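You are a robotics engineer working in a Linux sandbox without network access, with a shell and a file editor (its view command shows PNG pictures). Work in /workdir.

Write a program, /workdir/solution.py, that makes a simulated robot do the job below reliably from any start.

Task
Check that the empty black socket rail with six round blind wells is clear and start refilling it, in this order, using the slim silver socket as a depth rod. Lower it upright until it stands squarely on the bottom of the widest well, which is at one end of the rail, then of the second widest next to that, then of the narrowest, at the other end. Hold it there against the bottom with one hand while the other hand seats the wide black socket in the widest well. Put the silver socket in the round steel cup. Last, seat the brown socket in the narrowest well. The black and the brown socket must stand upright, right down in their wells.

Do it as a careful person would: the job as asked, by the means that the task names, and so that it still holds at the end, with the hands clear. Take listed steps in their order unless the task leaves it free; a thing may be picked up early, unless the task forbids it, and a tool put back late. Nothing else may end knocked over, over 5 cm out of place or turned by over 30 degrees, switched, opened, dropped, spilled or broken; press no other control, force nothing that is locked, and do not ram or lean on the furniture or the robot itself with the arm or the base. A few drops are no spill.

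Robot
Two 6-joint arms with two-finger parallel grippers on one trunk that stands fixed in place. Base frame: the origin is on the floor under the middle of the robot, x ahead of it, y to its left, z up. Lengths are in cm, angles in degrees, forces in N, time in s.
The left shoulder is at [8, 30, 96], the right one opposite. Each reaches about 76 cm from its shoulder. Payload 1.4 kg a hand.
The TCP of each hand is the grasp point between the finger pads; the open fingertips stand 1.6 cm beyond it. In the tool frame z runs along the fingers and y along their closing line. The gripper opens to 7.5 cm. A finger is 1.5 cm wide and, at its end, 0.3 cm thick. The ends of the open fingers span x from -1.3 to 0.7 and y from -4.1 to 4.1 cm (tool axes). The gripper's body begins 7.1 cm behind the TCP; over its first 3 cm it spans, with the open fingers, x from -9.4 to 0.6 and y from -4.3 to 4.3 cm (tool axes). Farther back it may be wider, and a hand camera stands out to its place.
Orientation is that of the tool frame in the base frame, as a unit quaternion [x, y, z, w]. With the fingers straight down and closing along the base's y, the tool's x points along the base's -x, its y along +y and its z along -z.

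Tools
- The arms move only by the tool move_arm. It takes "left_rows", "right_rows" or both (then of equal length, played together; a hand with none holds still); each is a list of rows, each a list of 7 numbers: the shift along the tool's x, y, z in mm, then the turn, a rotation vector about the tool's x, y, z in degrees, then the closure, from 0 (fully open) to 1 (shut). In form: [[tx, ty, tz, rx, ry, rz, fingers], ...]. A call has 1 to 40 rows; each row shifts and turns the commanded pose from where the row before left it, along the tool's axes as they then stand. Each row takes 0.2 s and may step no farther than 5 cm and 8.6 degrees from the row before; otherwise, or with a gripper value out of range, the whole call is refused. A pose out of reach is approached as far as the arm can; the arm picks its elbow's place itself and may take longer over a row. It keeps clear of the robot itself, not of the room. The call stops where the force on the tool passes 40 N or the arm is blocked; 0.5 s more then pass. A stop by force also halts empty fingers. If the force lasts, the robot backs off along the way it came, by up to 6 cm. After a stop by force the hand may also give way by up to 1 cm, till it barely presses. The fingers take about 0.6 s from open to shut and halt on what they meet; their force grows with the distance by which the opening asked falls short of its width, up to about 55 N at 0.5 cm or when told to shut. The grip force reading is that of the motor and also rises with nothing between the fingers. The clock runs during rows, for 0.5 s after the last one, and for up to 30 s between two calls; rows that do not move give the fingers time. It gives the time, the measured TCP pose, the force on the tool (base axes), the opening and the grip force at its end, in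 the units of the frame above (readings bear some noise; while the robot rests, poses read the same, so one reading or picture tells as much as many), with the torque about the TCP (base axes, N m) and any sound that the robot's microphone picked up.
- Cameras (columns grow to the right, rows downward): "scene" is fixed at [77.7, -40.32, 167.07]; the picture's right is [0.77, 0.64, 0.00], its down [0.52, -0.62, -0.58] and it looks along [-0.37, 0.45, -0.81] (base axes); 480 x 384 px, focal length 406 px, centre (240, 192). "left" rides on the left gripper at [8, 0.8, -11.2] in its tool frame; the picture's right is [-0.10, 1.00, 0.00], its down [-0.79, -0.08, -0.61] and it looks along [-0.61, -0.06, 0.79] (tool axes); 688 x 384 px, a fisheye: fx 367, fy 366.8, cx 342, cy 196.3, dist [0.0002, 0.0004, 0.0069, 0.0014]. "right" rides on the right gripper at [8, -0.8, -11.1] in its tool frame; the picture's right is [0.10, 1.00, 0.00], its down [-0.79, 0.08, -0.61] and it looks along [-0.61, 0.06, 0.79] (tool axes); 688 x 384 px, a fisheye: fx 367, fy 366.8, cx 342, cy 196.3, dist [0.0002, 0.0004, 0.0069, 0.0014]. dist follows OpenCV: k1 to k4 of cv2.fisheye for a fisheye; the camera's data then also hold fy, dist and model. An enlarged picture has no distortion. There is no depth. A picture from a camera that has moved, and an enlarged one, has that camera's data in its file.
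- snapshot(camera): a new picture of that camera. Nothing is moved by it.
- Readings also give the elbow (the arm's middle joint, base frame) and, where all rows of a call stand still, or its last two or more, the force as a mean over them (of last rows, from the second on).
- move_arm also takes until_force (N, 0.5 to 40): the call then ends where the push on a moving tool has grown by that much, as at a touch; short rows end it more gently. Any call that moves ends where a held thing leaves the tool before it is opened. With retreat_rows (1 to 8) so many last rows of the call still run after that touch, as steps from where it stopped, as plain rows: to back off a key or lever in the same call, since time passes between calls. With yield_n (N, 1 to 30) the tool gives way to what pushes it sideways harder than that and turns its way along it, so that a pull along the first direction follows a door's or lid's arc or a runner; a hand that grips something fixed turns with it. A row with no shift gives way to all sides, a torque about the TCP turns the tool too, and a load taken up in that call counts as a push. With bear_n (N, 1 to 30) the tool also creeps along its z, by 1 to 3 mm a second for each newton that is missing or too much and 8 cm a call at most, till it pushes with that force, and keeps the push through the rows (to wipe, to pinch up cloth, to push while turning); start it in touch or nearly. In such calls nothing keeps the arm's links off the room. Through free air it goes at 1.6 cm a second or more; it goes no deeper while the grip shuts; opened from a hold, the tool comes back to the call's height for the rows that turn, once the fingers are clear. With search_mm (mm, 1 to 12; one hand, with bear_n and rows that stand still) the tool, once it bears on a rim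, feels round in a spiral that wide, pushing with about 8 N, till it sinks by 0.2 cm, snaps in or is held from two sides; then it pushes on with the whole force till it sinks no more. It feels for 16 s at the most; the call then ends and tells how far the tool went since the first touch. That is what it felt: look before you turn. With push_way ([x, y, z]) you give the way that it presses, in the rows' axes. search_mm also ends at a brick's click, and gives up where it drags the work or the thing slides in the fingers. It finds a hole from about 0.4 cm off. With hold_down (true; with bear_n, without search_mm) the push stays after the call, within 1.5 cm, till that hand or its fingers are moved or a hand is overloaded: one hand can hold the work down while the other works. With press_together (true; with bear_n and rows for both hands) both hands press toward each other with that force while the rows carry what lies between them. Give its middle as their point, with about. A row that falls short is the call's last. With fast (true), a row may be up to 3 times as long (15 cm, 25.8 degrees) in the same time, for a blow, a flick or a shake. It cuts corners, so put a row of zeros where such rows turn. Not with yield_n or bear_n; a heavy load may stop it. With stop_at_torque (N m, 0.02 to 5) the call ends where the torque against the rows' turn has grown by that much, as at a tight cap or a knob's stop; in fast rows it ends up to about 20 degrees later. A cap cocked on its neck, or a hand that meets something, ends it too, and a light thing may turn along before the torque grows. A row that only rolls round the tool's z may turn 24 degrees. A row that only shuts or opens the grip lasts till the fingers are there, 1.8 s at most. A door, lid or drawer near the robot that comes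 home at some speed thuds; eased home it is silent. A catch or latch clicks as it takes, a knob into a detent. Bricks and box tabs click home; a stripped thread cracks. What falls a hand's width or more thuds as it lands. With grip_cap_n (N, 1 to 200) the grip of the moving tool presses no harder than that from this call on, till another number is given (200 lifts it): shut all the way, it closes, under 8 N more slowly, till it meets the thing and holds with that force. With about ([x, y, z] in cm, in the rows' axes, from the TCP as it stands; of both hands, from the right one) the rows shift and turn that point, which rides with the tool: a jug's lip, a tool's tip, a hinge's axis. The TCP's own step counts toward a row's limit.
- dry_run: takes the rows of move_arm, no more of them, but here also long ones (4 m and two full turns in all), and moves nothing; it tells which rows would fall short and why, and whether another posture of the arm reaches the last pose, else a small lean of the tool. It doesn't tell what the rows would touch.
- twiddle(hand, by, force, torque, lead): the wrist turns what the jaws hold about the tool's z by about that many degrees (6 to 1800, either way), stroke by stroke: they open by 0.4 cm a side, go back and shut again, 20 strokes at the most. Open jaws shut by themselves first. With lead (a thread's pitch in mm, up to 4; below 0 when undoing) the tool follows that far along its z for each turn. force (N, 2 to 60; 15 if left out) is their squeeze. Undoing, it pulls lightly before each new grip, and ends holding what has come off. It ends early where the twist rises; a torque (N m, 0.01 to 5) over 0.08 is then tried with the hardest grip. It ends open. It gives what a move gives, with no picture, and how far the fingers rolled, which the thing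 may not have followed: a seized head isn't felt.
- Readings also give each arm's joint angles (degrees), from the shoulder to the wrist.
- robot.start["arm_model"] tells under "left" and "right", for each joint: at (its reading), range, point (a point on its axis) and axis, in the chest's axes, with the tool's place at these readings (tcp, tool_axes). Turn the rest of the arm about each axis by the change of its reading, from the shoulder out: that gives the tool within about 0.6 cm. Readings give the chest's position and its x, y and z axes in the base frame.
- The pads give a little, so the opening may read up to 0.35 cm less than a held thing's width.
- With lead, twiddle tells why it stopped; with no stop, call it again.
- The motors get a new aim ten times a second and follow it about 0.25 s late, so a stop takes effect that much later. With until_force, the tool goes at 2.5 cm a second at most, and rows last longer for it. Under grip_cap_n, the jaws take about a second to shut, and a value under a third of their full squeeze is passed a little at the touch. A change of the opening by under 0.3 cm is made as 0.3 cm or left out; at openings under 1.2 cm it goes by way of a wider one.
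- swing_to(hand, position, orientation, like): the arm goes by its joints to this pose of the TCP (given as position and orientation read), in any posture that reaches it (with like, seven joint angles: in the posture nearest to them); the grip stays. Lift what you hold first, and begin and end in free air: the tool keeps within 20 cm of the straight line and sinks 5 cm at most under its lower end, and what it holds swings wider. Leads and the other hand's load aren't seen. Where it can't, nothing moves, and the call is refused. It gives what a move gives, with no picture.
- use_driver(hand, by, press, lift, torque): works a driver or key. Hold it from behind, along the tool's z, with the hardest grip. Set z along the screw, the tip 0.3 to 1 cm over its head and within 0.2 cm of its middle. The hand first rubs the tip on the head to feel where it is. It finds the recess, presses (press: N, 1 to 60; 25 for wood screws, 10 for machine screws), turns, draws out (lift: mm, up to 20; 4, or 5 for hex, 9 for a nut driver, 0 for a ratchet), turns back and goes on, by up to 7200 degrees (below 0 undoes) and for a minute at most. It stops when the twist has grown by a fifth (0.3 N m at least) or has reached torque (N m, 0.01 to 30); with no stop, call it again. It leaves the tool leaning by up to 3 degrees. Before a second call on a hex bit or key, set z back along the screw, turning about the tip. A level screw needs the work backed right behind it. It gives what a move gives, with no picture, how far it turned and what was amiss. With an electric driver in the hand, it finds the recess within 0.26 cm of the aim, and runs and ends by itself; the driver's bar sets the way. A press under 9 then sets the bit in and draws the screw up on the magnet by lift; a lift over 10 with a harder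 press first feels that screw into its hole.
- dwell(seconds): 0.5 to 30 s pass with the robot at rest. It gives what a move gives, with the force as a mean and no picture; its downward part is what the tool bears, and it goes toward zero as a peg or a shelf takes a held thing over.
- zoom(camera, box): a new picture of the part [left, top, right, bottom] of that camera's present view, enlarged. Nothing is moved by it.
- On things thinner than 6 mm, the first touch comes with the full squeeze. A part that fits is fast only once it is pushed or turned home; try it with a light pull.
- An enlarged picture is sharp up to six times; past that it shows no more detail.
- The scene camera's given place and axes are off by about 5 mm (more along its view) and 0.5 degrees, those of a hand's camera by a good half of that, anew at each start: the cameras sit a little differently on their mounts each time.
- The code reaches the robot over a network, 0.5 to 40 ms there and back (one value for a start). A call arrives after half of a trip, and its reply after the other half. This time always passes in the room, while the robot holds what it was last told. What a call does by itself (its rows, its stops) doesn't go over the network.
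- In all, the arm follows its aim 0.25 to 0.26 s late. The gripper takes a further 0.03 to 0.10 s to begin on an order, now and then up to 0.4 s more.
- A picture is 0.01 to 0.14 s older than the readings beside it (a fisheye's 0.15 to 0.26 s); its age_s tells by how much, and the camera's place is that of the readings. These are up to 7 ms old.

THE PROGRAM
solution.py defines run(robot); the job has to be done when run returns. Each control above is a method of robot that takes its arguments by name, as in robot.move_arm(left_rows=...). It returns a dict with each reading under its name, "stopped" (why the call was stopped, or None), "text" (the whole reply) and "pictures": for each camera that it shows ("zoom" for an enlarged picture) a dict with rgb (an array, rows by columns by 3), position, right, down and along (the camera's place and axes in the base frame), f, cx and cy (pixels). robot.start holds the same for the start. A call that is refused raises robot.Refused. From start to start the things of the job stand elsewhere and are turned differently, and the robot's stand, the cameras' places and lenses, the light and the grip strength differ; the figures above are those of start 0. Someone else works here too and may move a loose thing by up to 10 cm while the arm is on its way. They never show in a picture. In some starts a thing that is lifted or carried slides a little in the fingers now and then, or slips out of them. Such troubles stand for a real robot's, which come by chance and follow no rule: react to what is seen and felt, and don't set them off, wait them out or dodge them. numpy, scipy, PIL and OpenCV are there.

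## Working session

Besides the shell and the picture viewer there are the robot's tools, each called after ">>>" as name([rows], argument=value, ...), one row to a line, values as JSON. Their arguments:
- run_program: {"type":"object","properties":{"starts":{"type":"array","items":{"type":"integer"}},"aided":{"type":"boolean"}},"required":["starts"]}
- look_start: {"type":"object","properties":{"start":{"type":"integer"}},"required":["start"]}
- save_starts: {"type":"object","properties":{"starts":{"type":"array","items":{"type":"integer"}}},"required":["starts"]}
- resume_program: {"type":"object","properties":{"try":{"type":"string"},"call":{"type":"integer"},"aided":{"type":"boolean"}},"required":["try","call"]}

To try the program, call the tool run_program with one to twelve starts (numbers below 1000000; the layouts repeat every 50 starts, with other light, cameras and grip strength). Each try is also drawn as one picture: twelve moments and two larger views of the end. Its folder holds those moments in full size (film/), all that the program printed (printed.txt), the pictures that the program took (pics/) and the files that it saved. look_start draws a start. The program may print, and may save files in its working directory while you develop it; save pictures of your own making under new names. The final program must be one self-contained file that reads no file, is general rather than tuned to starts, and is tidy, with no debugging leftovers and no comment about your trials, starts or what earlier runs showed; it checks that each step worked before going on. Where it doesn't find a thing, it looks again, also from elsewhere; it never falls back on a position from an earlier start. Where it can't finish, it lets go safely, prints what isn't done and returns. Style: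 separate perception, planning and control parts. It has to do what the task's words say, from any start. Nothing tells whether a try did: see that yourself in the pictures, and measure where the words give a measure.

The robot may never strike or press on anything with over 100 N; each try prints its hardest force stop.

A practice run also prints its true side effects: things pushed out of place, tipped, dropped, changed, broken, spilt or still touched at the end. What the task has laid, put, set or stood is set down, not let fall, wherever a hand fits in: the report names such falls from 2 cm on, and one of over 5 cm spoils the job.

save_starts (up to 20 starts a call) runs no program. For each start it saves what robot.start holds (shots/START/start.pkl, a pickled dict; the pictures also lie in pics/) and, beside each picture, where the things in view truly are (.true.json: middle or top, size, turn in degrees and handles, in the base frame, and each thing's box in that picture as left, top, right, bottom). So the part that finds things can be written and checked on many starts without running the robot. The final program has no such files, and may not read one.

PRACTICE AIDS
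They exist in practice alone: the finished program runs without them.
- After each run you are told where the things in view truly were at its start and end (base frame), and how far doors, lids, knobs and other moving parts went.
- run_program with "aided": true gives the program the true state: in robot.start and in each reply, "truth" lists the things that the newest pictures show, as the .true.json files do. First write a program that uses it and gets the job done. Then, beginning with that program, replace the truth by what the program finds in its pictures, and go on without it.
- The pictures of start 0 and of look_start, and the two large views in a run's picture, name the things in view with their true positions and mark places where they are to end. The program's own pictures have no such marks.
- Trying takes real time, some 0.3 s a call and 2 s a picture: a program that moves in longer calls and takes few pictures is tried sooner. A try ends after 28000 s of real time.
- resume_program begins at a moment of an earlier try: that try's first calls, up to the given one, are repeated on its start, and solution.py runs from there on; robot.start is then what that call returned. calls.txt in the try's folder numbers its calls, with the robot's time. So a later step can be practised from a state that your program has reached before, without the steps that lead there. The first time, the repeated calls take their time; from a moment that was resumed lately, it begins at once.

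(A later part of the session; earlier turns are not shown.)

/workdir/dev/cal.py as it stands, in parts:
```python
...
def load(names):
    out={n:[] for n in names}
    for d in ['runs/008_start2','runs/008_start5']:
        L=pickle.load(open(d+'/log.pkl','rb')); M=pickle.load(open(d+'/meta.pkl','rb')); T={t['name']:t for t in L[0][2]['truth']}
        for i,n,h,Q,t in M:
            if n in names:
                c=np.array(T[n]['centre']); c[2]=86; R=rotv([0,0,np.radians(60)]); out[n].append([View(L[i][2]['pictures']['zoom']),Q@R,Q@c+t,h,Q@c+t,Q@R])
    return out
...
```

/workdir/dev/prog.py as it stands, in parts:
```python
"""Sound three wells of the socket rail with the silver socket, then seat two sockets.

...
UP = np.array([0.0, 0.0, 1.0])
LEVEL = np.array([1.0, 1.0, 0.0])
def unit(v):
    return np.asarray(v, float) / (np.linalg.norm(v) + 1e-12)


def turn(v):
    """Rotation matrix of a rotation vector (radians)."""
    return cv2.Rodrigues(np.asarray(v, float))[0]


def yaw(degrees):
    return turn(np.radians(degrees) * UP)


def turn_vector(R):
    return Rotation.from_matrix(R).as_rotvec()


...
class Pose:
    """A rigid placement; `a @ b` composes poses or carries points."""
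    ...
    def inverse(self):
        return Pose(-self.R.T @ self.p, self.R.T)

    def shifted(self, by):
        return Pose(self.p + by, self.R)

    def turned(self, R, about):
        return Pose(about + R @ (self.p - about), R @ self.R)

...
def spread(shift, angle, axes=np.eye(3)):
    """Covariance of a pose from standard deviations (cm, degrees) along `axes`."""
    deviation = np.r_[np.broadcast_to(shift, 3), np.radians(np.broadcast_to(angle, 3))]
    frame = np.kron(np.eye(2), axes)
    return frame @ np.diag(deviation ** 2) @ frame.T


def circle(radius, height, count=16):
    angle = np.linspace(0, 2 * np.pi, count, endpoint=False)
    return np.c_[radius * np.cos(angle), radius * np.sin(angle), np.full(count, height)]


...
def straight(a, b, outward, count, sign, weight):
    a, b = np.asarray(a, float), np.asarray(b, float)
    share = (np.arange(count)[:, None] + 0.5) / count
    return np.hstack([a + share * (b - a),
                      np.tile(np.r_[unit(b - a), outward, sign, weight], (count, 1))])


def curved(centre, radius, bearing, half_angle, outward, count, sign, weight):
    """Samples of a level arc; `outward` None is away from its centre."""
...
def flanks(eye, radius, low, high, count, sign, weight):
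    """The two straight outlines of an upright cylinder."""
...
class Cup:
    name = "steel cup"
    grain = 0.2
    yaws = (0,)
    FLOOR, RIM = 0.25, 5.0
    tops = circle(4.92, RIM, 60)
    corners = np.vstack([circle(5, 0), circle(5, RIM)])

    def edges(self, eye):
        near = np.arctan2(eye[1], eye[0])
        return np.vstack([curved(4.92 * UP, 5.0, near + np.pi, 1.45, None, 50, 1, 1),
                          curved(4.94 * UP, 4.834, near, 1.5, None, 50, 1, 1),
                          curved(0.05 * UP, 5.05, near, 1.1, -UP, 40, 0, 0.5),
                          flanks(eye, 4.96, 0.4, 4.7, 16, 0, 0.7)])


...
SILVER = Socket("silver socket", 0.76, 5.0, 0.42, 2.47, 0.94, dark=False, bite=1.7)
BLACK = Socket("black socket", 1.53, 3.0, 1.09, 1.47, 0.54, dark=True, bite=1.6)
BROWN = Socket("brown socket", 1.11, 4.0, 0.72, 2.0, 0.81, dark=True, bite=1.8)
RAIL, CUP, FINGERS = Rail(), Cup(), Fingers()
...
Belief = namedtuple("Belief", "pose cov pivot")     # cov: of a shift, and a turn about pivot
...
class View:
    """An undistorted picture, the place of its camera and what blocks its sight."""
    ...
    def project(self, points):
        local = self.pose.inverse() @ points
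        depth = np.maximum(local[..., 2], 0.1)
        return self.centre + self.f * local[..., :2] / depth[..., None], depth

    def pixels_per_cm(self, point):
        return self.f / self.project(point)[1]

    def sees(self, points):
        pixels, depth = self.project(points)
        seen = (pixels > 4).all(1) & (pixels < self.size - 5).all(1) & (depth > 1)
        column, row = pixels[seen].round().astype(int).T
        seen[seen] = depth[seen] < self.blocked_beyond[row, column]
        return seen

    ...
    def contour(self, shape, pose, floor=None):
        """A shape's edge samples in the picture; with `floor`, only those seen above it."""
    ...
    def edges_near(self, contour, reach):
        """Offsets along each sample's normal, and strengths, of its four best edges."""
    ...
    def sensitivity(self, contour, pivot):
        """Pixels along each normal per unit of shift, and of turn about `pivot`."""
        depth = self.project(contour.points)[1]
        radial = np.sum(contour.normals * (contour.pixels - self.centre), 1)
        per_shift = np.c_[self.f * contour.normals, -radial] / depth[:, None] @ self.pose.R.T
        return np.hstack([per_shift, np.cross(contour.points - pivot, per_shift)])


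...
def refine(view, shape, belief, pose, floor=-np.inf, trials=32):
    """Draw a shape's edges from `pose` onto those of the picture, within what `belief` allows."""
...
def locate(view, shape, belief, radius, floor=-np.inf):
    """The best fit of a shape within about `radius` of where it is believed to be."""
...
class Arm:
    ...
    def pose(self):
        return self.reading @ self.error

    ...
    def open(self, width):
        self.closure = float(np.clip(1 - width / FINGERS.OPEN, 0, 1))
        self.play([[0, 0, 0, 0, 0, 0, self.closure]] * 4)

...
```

>>> run_program(starts=[9,22,37], aided=true)

```text
start 9: the program ran to its end; ended at 153 s after 194 calls; force stops 0; side effects: none; picture: runs/013_start9/film.png
truly, at the start (base frame, cm): deep socket middle [39.6, -8.8, 88.5], turned 4.0 degrees; 21 mm well of the 14 to 21 mm rail top [57.0, 6.9, 86.4], turned -120.0 degrees; 19 mm well of the 14 to 21 mm rail top [55.2, 3.8, 86.4], turned -120.0 degrees; 14 mm well of the 14 to 21 mm rail top [48.8, -7.3, 86.4], turned -120.0 degrees; impact socket middle [42.3, 4.8, 87.5], turned 59.0 degrees; steel parts cup middle [46.8, -25.2, 88.5], turned 78.0 degrees; wrench socket middle [57.2, -15.6, 88.0], turned -119.0 degrees; angle iron middle [34.5, -36.3, 87.5], turned -90.0 degrees; box of staples middle [36.5, 36.0, 87.7], turned -80.0 degrees; tape measure middle [48.9, -46.8, 89.5], turned -50.0 degrees; wire wheel middle [48.0, 44.5, 98.5], turned to 0.0 degrees (shut 0.0, open 360.0); grinder switch middle [41.1, 56.0, 89.6], turned to -0.0 degrees (shut 0.0, open 50.0); socket rail middle [53.0, 0.0, 87.1], turned -120.0 degrees
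truly, at the end (base frame, cm): deep socket middle [39.6, -8.8, 88.5], turned 4.0 degrees; 21 mm well of the 14 to 21 mm rail top [57.0, 6.9, 86.4], turned -120.0 degrees; 19 mm well of the 14 to 21 mm rail top [55.2, 3.8, 86.4], turned -120.0 degrees; 14 mm well of the 14 to 21 mm rail top [48.8, -7.3, 86.4], turned -120.0 degrees; impact socket middle [42.3, 4.8, 87.5], turned 59.0 degrees; steel parts cup middle [46.8, -25.2, 88.5], turned 78.0 degrees; wrench socket middle [64.1, -13.2, 88.0], turned -121.0 degrees; box of staples middle [36.5, 36.0, 87.7], turned -80.0 degrees; angle iron middle [34.5, -36.3, 87.5], turned -90.0 degrees; wire wheel middle [48.0, 44.5, 98.5], turned to 0.0 degrees (shut 0.0, open 360.0); tape measure middle [48.9, -46.8, 89.5], turned -50.0 degrees; grinder switch middle [41.1, 56.0, 89.6], turned to -0.0 degrees (shut 0.0, open 50.0); socket rail middle [53.0, 0.0, 87.1], turned -120.0 degrees
truly, parts that move: wire wheel turns from 0 (shut) to 360 (open) degrees: 0 at the start, 0 to 0 on the way, 0 at the end; grinder switch turns from 0 (shut) to 50 (open) degrees: -0 at the start, -0 to -0 on the way, -0 at the end

start 22: the program ran to its end; ended at 151 s after 194 calls; force stops 0; side effects: none; picture: runs/013_start22/film.png
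truly, at the start (base frame, cm): deep socket middle [46.4, 15.6, 88.5], turned 46.0 degrees; 21 mm well of the 14 to 21 mm rail top [62.0, 11.9, 86.4], turned -120.0 degrees; 19 mm well of the 14 to 21 mm rail top [60.2, 8.8, 86.4], turned -120.0 degrees; 14 mm well of the 14 to 21 mm rail top [53.8, -2.3, 86.4], turned -120.0 degrees; impact socket middle [40.3, 19.5, 87.5], turned 154.0 degrees; steel parts cup middle [60.6, -14.0, 88.5], turned 146.0 degrees; wrench socket middle [47.8, 3.7, 88.0], turned 118.0 degrees; angle iron middle [39.5, -31.3, 87.5], turned -90.0 degrees; box of staples middle [41.5, 41.0, 87.7], turned -80.0 degrees; wire wheel middle [53.0, 49.5, 98.5], turned to 0.0 degrees (shut 0.0, open 360.0); tape measure middle [53.9, -41.8, 89.5], turned -50.0 degrees; wire wheel eye shield middle [43.4, 49.5, 107.3], turned to -0.0 degrees (shut 0.0, open 70.0); socket rail middle [58.0, 5.0, 87.1], turned -120.0 degrees; grinder switch middle [46.1, 61.0, 89.6], turned to -0.0 degrees (shut 0.0, open 50.0); bench grinder cord middle [80.1, 41.2, 90.0]
truly, at the end (base frame, cm): deep socket middle [46.4, 15.6, 88.5], turned 46.0 degrees; 21 mm well of the 14 to 21 mm rail top [62.0, 11.9, 86.4], turned -120.0 degrees; 19 mm well of the 14 to 21 mm rail top [60.2, 8.8, 86.4], turned -120.0 degrees; 14 mm well of the 14 to 21 mm rail top [53.8, -2.3, 86.4], turned -120.0 degrees; impact socket middle [42.3, 13.7, 87.5], turned 162.0 degrees; steel parts cup middle [60.6, -14.0, 88.5], turned 146.0 degrees; wrench socket middle [47.8, 3.7, 88.0], turned 118.0 degrees; angle iron middle [39.5, -31.3, 87.5], turned -90.0 degrees; box of staples middle [41.5, 41.0, 87.7], turned -80.0 degrees; wire wheel eye shield middle [43.4, 49.5, 107.3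], turned to -0.0 degrees (shut 0.0, open 70.0); tape measure middle [53.9, -41.8, 89.5], turned -50.0 degrees; wire wheel middle [53.0, 49.5, 98.5], turned to 0.0 degrees (shut 0.0, open 360.0); grinder switch middle [46.1, 61.0, 89.6], turned to -0.0 degrees (shut 0.0, open 50.0); socket rail middle [58.0, 5.0, 87.1], turned -120.0 degrees
truly, parts that move: wire wheel turns from 0 (shut) to 360 (open) degrees: 0 at the start, 0 to 0 on the way, 0 at the end; wire wheel eye shield turns from 0 (shut) to 70 (open) degrees: -0 at the start, -0 to -0 on the way, -0 at the end; grinder switch turns from 0 (shut) to 50 (open) degrees: -0 at the start, -0 to -0 on the way, -0 at the end; grinding wheel eye shield turns from 0 (shut) to 70 (open) degrees: -0 at the start, -0 to -0 on the way, -0 at the end

start 37: the program ran to its end; ended at 165 s after 213 calls; force stops 0; side effects: none; picture: runs/013_start37/film.png
truly, at the start (base frame, cm): deep socket middle [47.3, 6.6, 88.5], turned 23.0 degrees; 21 mm well of the 14 to 21 mm rail top [62.0, 6.9, 86.4], turned -120.0 degrees; 19 mm well of the 14 to 21 mm rail top [60.2, 3.8, 86.4], turned -120.0 degrees; 14 mm well of the 14 to 21 mm rail top [53.8, -7.3, 86.4], turned -120.0 degrees; impact socket middle [43.6, 14.0, 87.5], turned 57.0 degrees; steel parts cup middle [64.2, -32.7, 88.5], turned 95.0 degrees; wrench socket middle [56.8, -16.2, 88.0], turned 65.0 degrees; angle iron middle [39.5, -36.3, 87.5], turned -90.0 degrees; box of staples middle [41.5, 36.0, 87.7], turned -80.0 degrees; wire wheel eye shield middle [43.4, 44.5, 107.3], turned to -0.0 degrees (shut 0.0, open 70.0); wire wheel middle [53.0, 44.5, 98.5], turned to 0.0 degrees (shut 0.0, open 360.0); tape measure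 middle [53.9, -46.8, 89.5], turned -50.0 degrees; grinder switch middle [46.1, 56.0, 89.6], turned to -0.0 degrees (shut 0.0, open 50.0); socket rail middle [58.0, 0.0, 87.1], turned -120.0 degrees; grinding wheel middle [53.0, 67.5, 98.5], turned to 0.0 degrees (shut 0.0, open 360.0)
truly, at the end (base frame, cm): deep socket middle [47.3, 6.6, 88.5], turned 23.0 degrees; 21 mm well of the 14 to 21 mm rail top [62.0, 6.9, 86.4], turned -120.0 degrees; 19 mm well of the 14 to 21 mm rail top [60.2, 3.8, 86.4], turned -120.0 degrees; 14 mm well of the 14 to 21 mm rail top [53.8, -7.3, 86.4], turned -120.0 degrees; impact socket middle [43.6, 14.0, 87.5], turned 57.0 degrees; steel parts cup middle [64.2, -32.7, 88.5], turned 95.0 degrees; wrench socket middle [56.8, -16.2, 88.0], turned 65.0 degrees; wire wheel eye shield middle [43.4, 44.5, 107.3], turned to -0.0 degrees (shut 0.0, open 70.0); box of staples middle [41.5, 36.0, 87.7], turned -80.0 degrees; angle iron middle [39.5, -36.3, 87.5], turned -90.0 degrees; wire wheel middle [53.0, 44.5, 98.5], turned to 0.0 degrees (shut 0.0, open 360.0); tape measure middle [53.9, -46.8, 89.5], turned -50.0 degrees; grinder switch middle [46.1, 56.0, 89.6], turned to -0.0 degrees (shut 0.0, open 50.0); socket rail middle [58.0, 0.0, 87.1], turned -120.0 degrees; grinding wheel middle [53.0, 67.5, 98.5], turned to 0.0 degrees (shut 0.0, open 360.0)
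truly, parts that move: wire wheel eye shield turns from 0 (shut) to 70 (open) degrees: -0 at the start, -0 to -0 on the way, -0 at the end; wire wheel turns from 0 (shut) to 360 (open) degrees: 0 at the start, 0 to 0 on the way, 0 at the end; grinder switch turns from 0 (shut) to 50 (open) degrees: -0 at the start, -0 to -0 on the way, -0 at the end; grinding wheel turns from 0 (shut) to 360 (open) degrees: 0 at the start, 0 to 0 on the way, 0 at the end
```

```bash
cd /workdir && grep -h -E "FAIL|not where|!!" runs/013_start*/trace.txt | cut -c1-150; cat > dev/tl.py <<'E'
import sys,pickle,time,glob; sys.path.insert(0,'/workdir/dev'); from prog import *
np.set_printoptions(suppress=True,precision=2,linewidth=200)
N={'silver socket':'deep socket','black socket':'impact socket','brown socket':'wrench socket','socket rail':'socket rail','steel cup':'steel parts cup'}
SH={s.name:s for s in (SILVER,BLACK,BROWN,RAIL,CUP)}
def fits(run): return pickle.load(open(run+'/trace.pkl','rb'))['fits']
def mkview(f):
    v=View(dict(rgb=cv2.imdecode(f['jpg'],1),f=f['f'],cx=f['c'][0],cy=f['c'][1]),Pose(*f['cam']))
    if 'blocked' in f: b=cv2.imdecode(f['blocked'],0).astype(np.float32); v.blocked_beyond=np.where(b==255,np.inf,b/4).astype(np.float32)
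    return v
def mkbelief(f): p,R,c,pv=f['belief']; return Belief(Pose(p,R),c,pv)
def truepose(f,name=None):
    t=f['truth'][N[name or f['shape']]]; return Pose([*t['centre'][:2],86],yaw(t['yaw']+180))
def draw(v,shape,pose,size=400,g=.6,flip=True,floor=-np.inf,pad=1.15):
    u=v.contour(shape,pose).pixels; u=np.clip(u,0,v.size); m=(u.min(0)+u.max(0))/2; w=(u.max(0)-u.min(0)).max()/2*pad+5; k=size/2/w; u=v.contour(shape,pose,floor).pixels
    im=cv2.warpAffine((255*(v.rgb/255)**g).astype(np.uint8),np.float32([[k,0,size/2-k*m[0]],[0,k,size/2-k*m[1]]]),(size,size),flags=cv2.INTER_CUBIC)
    for x in ((u-m)*k+size/2): cv2.circle(im,tuple((x*16).round().astype(int)),14,(0,255,0),-1,cv2.LINE_AA,4)
    return np.ascontiguousarray(im[::-1,::-1] if flip else im)
def sheet(ims,n,f='/workdir/dev/a.png'):
    ims=list(ims)+[ims[0]*0]*(-len(ims)%n); cv2.imwrite(f,np.vstack([np.hstack(ims[i:i+n]) for i in range(0,len(ims),n)])[...,::-1])
E
cat > dev/bundle.py <<'E'
from tl import *
class PS:
    grain=.1
    def __init__(s,**g): s.g=g
    def edges(s,eye,g=None):
        g=g or s.g; near=np.arctan2(eye[1],eye[0]); far=near+np.pi; r,h,sg=g['r'],g['h'],g['sg']
        arc=lambda z,rad,b,o,sign,w: curved(z*UP,rad,b,1.25,o,16,sign,w)
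        rows=[flanks(eye,r,g['zm']+.1,h-.15,14,sg,1),flanks(eye,g['r2'],.1,g['zm']-.1,14,sg,1),arc(g['zb'],g['rb'],near,-UP,sg,1),arc(g['zt'],g['rt'],far if eye[2]>h else near,UP,sg,1),arc(g['zc'],r,near,UP,0,.6),
          arc(g['zm']+g['wm'],r,near,UP,0,.5),arc(g['zm']-g['wm'],g['r2'],near,UP,0,.5),arc(g['zg']+.04,g['r2'],near,UP,1,.5),arc(g['zg']-.04,g['r2'],near,-UP,1,.5)]
        if eye[2]-h>.2*np.hypot(*eye[:2]): rows.append(curved(g['zh']*UP,g['rh'],near,np.pi,None,24,1,.5 if sg else 1.5))
        return np.vstack(rows)
class PR:
    grain=.25
    def __init__(s): s.g=dict(L=10.05,W=2.019,H=2.06,Lb=9.937,Wb=1.916,Z=-.08,rim=2.2,**{f's{i}':w[0] for i,w in enumerate(RAIL.WELLS)},**{f'r{i}':w[1] for i,w in enumerate(RAIL.WELLS)})
    def edges(s,eye,g=None):
        g=g or s.g; signs=np.array([(1,1,1),(-1,1,1),(-1,-1,1),(1,-1,1)]); faces=np.array([(0,1,0),(-1,0,0),(0,-1,0),(1,0,0)])
        top,foot=signs*(g['L'],g['W'],g['H']),signs*(g['Lb'],g['Wb'],g['Z']); facing=np.sum(faces*(eye-signs*(10.05,2.02,2)),1)>0
        rows=[curved(np.array([g[f's{i}'],0,g['rim']]),g[f'r{i}'],0,np.pi,None,32,1,.7) for i in range(6)]
        for k,face in enumerate(faces):
            ends,long=[k,(k+1)%4],k%2==0; count=60 if long else 12
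            if facing[k]: rows+=[straight(*foot[ends],face-UP,count,1,.6),straight(*top[ends],face,count,0,.5)]
            else: rows.append(straight(*top[ends],face+UP,count,1,1 if long else .2))
            if facing[k]!=facing[k-1]: rows.append(straight(top[k]-1.6*UP,top[k],face+faces[k-1],10,1,1.5))
        return np.vstack(rows)
class PC:
    grain=.2
    def __init__(s): s.g=dict(zt=4.92,r=5.,zi=4.94,ri=4.834,zb=.05,rb=5.05,rw=4.96)
    def edges(s,eye,g=None):
        g=g or s.g; near=np.arctan2(eye[1],eye[0])
        return np.vstack([curved(g['zt']*UP,g['r'],near+np.pi,1.45,None,50,1,1),curved(g['zi']*UP,g['ri'],near,1.5,None,50,1,1),curved(g['zb']*UP,g['rb'],near,1.1,-UP,40,0,.5),flanks(eye,g['rw'],.4,4.7,16,0,.7)])
def ps(r,h,sg,rh,zm,zg): return PS(r=r,r2=r,h=h,sg=sg,zb=.03,rb=r-.02,zt=h-.02,rt=r-.06,zc=h-.11,zm=zm,wm=.07,zg=zg,zh=h-.09,rh=rh)
P={'silver socket':ps(.76,5,0,.42,2.47,.94),'black socket':ps(1.59,3,1,1.12,1.5,.55),'brown socket':ps(1.12,4,1,.72,2.,.81),'socket rail':PR(),'steel cup':PC()}
keys=[(n,k) for n in P for k in P[n].g if k not in('h','sg')]; g0={nk:P[nk[0]].g[nk[1]] for nk in keys}
G={}
for run in glob.glob('runs/013_*'):
    for f in fits(run):
        if f['kind'].startswith('group'):
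            v=mkview(f); T=truepose(f); m=locate(v,P[f['shape']],Belief(T,spread(1,2.),T.p),2.)
            if m.score>.45 and np.linalg.norm(T.p-f['pose'][0])<.2: G.setdefault((run,f['kind']),[]).append(dict(v=v,T=T,pose=m.pose,n=f['shape'],side=f['side']))
G=[g for g in G.values() if len(g)>1]; print(len(G),sum(map(len,G)))
for it in range(9):
    Hs=np.eye(len(keys))/.08**2; bs=-Hs@np.array([P[n].g[k]-g0[n,k] for n,k in keys]); stats={}
    for grp in G:
        # unknowns: common camera error (6), per-thing offset (6 each)
        piv=grp[0]['v'].pose.p; n=6+6*len(grp); A=np.zeros((n,n)); r=np.zeros(n); B=np.zeros((n,len(keys))); A[:6,:6]=np.linalg.inv(spread(5,10)); Hl=np.zeros_like(Hs); bl=np.zeros_like(bs)
        for i,o in enumerate(grp):
            v,sh=o['v'],P[o['n']]; m=refine(v,sh,Belief(o['pose'],spread(.5,2),o['pose'].p),o['pose']); o['pose']=m.pose; o['sc']=m.score
            c=v.contour(sh,m.pose,-np.inf); off,st=v.edges_near(c,6); J=v.sensitivity(c,m.pose.p); sc=(0.6+0.008*v.pixels_per_cm(m.pose.p))*(2 if it<4 else 1)
            cl=1/(1+(off/sc)**2); j=(st*cl).argmax(1); ar=np.arange(len(j)); ww=60*c.weight*(st*cl**2)[ar,j]/sc**2; off=off[ar,j]
            eye=m.pose.inverse()@v.pose.p; seen=v.sees(m.pose@sh.edges(eye)[:,:3]); Jg=np.zeros((len(j),len(keys)))
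            for q,(nn,k) in enumerate(keys):
                if nn==o['n']: Jg[:,q]=np.sum((v.project(m.pose@sh.edges(eye,{**sh.g,k:sh.g[k]+1e-4})[seen,:3])[0]-c.pixels)*c.normals,1)/1e-4
            s=slice(6+6*i,12+6*i); A[s,s]+=J.T@(J*ww[:,None]); r[s]+=J.T@(ww*off); B[s]+=J.T@(Jg*ww[:,None]); Hl+=Jg.T@(Jg*ww[:,None]); bl+=Jg.T@(ww*off)
            # apparent pose = camera error applied to the true pose
            D0=grp[0].get('D',Pose()); E=D0@o['T']; rail=o['n']=='socket rail'
            res=np.r_[m.pose.p-E.p,turn_vector(m.pose.R@E.R.T) if rail else np.cross(E.axis,m.pose.axis)]
            Wt=np.linalg.inv(spread((.01,.01,.01) if rail else (.04,.04,.01),(.1,.1,.1 if rail else 50),E.R)); K=np.zeros((6,n)); K[:,s]=np.eye(6); K[:,:6]=-np.eye(6); d=E.p-piv; K[:3,3:6]=np.array([[0,-d[2],d[1]],[d[2],0,-d[0]],[-d[1],d[0],0]])
            A+=K.T@Wt@K; r-=K.T@Wt@res; o['res']=res
        x=np.linalg.solve(A,r); grp[0]['D']=D0.turned(turn(x[3:6]),piv).shifted(x[:3])
        if it>0:
            for o in grp:
                out=unit((o['pose'].p-piv)*LEVEL); ray=unit(o['pose'].p-piv); stats.setdefault((o['n'],o['side']),[]).append((100*o['res'][:3]@ray/np.linalg.norm(o['pose'].p-piv),np.degrees(o['res'][3:]@np.cross(UP,out)),np.degrees(o['res'][3:]@out),o['sc'],np.linalg.norm(o['pose'].p-piv)))
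            X=np.linalg.solve(A,B); Hs+=Hl-B.T@X; bs+=bl-X.T@r
    if it>1:
        for (n,k),x in zip(keys,np.linalg.solve(Hs,bs)): P[n].g[k]+=x
    if it in(2,8):
        for k,s in sorted(stats.items()): s=np.array(s); nr=s[s[:,4]<22]; print(it,k,len(s),'depth% pitch roll score',np.median(s[:,:4],0),s[:,:3].std(0),'near',len(nr),*((np.median(nr[:,:4],0),nr[:,:3].std(0)) if len(nr) else ()))
for n in P: print(n,{k:round(float(x),3) for k,x in P[n].g.items()})
pickle.dump({n:P[n].g for n in P},open('dev/P.pkl','wb'))
ims=[]
for n in ('black socket','socket rail'):
    I=sorted([o for g in G for o in g if o['n']==n],key=lambda o:-o['v'].pixels_per_cm(o['pose'].p)); ims+=[draw(o['v'],P[n],o['pose'],530,.5) for o in I[:3]]
sheet(ims,3)
E
time python3 dev/bundle.py
```

```text
   16 sight l black  sc 0.04 sh 1.00 ppc  73 tipz 90.48 d [0. 0. 0.] [0. 0. 0.] err [ 0.1  -0.65  0.47] [ 1.5 -4.6 -0.6] FAIL
the black socket is not where it was
   43 sight l silver sc 0.28 sh 1.00 ppc  59 tipz 98.67 d [0. 0. 0.] [0. 0. 0.] err [0.03 5.48 0.85] [ 2.9 -3.8 -3.5] FAIL
the silver socket is not where it was
   71 sight l socket sc 0.15 sh 0.73 ppc  33 tipz 91.17 d [0. 0. 0.] [0. 0. 0.] err [ 1.36 -1.07  3.33] [ 1.4 -9.2 -2.3] FAIL
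the socket rail is not where it was
  120 sight r brown  sc 0.03 sh 1.00 ppc  77 tipz 91.52 d [0. 0. 0.] [0. 0. 0.] err [ 0.28 -0.55 -1.16] [-1.   3.6  0.7] FAIL
the brown socket is not where it was
  122 sight r brown  sc 0.38 sh 1.00 ppc  41 tipz 96.01 d [0. 0. 0.] [0. 0. 0.] err [0. 0. 0.] [0. 0. 0.] FAIL
the brown socket is not where it was
  124 sight r brown  sc 0.27 sh 1.00 ppc  46 tipz 97.78 d [0. 0. 0.] [0. 0. 0.] err [0. 0. 0.] [0. 0. 0.] FAIL
the brown socket is not where it was
55 163
2 ('black socket', 'left') 9 depth% pitch roll score [-0.03  0.54 -0.04  0.65] [0.23 0.39 0.12] near 6 [ 0.02  0.49 -0.1   0.66] [0.25 0.39 0.12]
2 ('black socket', 'right') 11 depth% pitch roll score [-0.2   0.31 -0.12  0.65] [0.53 0.58 0.24] near 1 [-0.04  0.22  0.17  0.65] [0. 0. 0.]
2 ('brown socket', 'left') 18 depth% pitch roll score [-1.83  0.52 -0.11  0.79] [0.28 0.53 0.18] near 1 [-1.5  -0.13  0.13  0.61] [0. 0. 0.]
2 ('brown socket', 'right') 18 depth% pitch roll score [-1.05  0.07  0.06  0.72] [0.31 0.32 0.27] near 13 [-0.92  0.21  0.06  0.74] [0.24 0.22 0.18]
2 ('silver socket', 'left') 19 depth% pitch roll score [ 0.16  0.44 -0.05  0.8 ] [0.25 0.37 0.11] near 9 [ 0.24  0.44 -0.05  0.77] [0.26 0.4  0.15]
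2 ('silver socket', 'right') 18 depth% pitch roll score [0.2  0.31 0.11 0.76] [0.24 0.32 0.16] near 7 [0.21 0.52 0.24 0.75] [0.11 0.22 0.15]
2 ('socket rail', 'left') 24 depth% pitch roll score [ 0.31 -0.79 -0.11  0.78] [0.26 0.5  0.35] near 3 [ 0.79 -0.88  0.5   0.75] [0.36 0.18 0.1 ]
2 ('socket rail', 'right') 29 depth% pitch roll score [ 0.11 -0.05 -0.12  0.84] [0.51 0.35 0.4 ] near 0
2 ('steel cup', 'left') 12 depth% pitch roll score [0.18 0.04 0.12 0.68] [0.98 0.38 0.35] near 0
2 ('steel cup', 'right') 5 depth% pitch roll score [ 1.36 -0.38 -0.06  0.73] [0.83 0.11 0.12] near 0
8 ('black socket', 'left') 9 depth% pitch roll score [-0.05  0.06  0.01  0.68] [0.2  0.17 0.1 ] near 6 [ 0.05 -0.03  0.03  0.69] [0.24 0.17 0.1 ]
8 ('black socket', 'right') 11 depth% pitch roll score [0.01 0.   0.01 0.71] [0.12 0.14 0.08] near 1 [ 0.01 -0.12  0.23  0.66] [0. 0. 0.]
8 ('brown socket', 'left') 18 depth% pitch roll score [-0.03 -0.01 -0.02  0.86] [0.14 0.34 0.1 ] near 0
8 ('brown socket', 'right') 18 depth% pitch roll score [ 0.04 -0.02  0.05  0.75] [0.11 0.13 0.1 ] near 13 [ 0.04 -0.02  0.02  0.82] [0.11 0.11 0.07]
8 ('silver socket', 'left') 19 depth% pitch roll score [-0.03  0.07 -0.04  0.86] [0.14 0.11 0.06] near 8 [-0.06  0.09 -0.06  0.84] [0.15 0.1  0.04]
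8 ('silver socket', 'right') 18 depth% pitch roll score [ 0.06 -0.   -0.    0.81] [0.11 0.11 0.08] near 7 [ 0.09  0.03 -0.    0.8 ] [0.1  0.13 0.06]
8 ('socket rail', 'left') 24 depth% pitch roll score [ 0.08 -0.25  0.11  0.79] [0.14 0.5  0.21] near 3 [ 0.13 -0.46  0.27  0.86] [0.13 0.16 0.09]
8 ('socket rail', 'right') 29 depth% pitch roll score [-0.09  0.04 -0.03  0.84] [0.29 0.26 0.42] near 0
8 ('steel cup', 'left') 12 depth% pitch roll score [ 0.29 -0.09  0.13  0.69] [1.14 0.34 0.31] near 0
8 ('steel cup', 'right') 5 depth% pitch roll score [-0.48 -0.24 -0.07  0.71] [1.   0.35 0.39] near 0
silver socket {'r': 0.77, 'r2': 0.769, 'h': 5.0, 'sg': 0.0, 'zb': 0.031, 'rb': 0.76, 'zt': 4.979, 'rt': 0.703, 'zc': 4.911, 'zm': 2.476, 'wm': 0.069, 'zg': 0.949, 'zh': 4.913, 'rh': 0.414}
black socket {'r': 1.595, 'r2': 1.59, 'h': 3.0, 'sg': 1.0, 'zb': -0.024, 'rb': 1.575, 'zt': 2.972, 'rt': 1.537, 'zc': 2.91, 'zm': 1.474, 'wm': 0.069, 'zg': 0.495, 'zh': 2.922, 'rh': 1.107}
brown socket {'r': 1.15, 'r2': 1.149, 'h': 4.0, 'sg': 1.0, 'zb': -0.025, 'rb': 1.135, 'zt': 3.983, 'rt': 1.086, 'zc': 3.914, 'zm': 1.983, 'wm': 0.069, 'zg': 0.762, 'zh': 3.923, 'rh': 0.726}
socket rail {'L': 10.044, 'W': 2.032, 'H': 2.111, 'Lb': 9.935, 'Wb': 1.977, 'Z': -0.05, 'rim': 2.232, 's0': 8.008, 's1': 4.365, 's2': 0.917, 's3': -2.401, 's4': -5.527, 's5': -8.465, 'r0': 1.709, 'r1': 1.584, 'r2': 1.522, 'r3': 1.459, 'r4': 1.334, 'r5': 1.275}
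steel cup {'zt': 4.907, 'r': 4.991, 'zi': 4.963, 'ri': 4.844, 'zb': 0.028, 'rb': 4.791, 'rw': 4.961}
real	1m18.604s
user	1m46.472s
sys	0m1.171s
```

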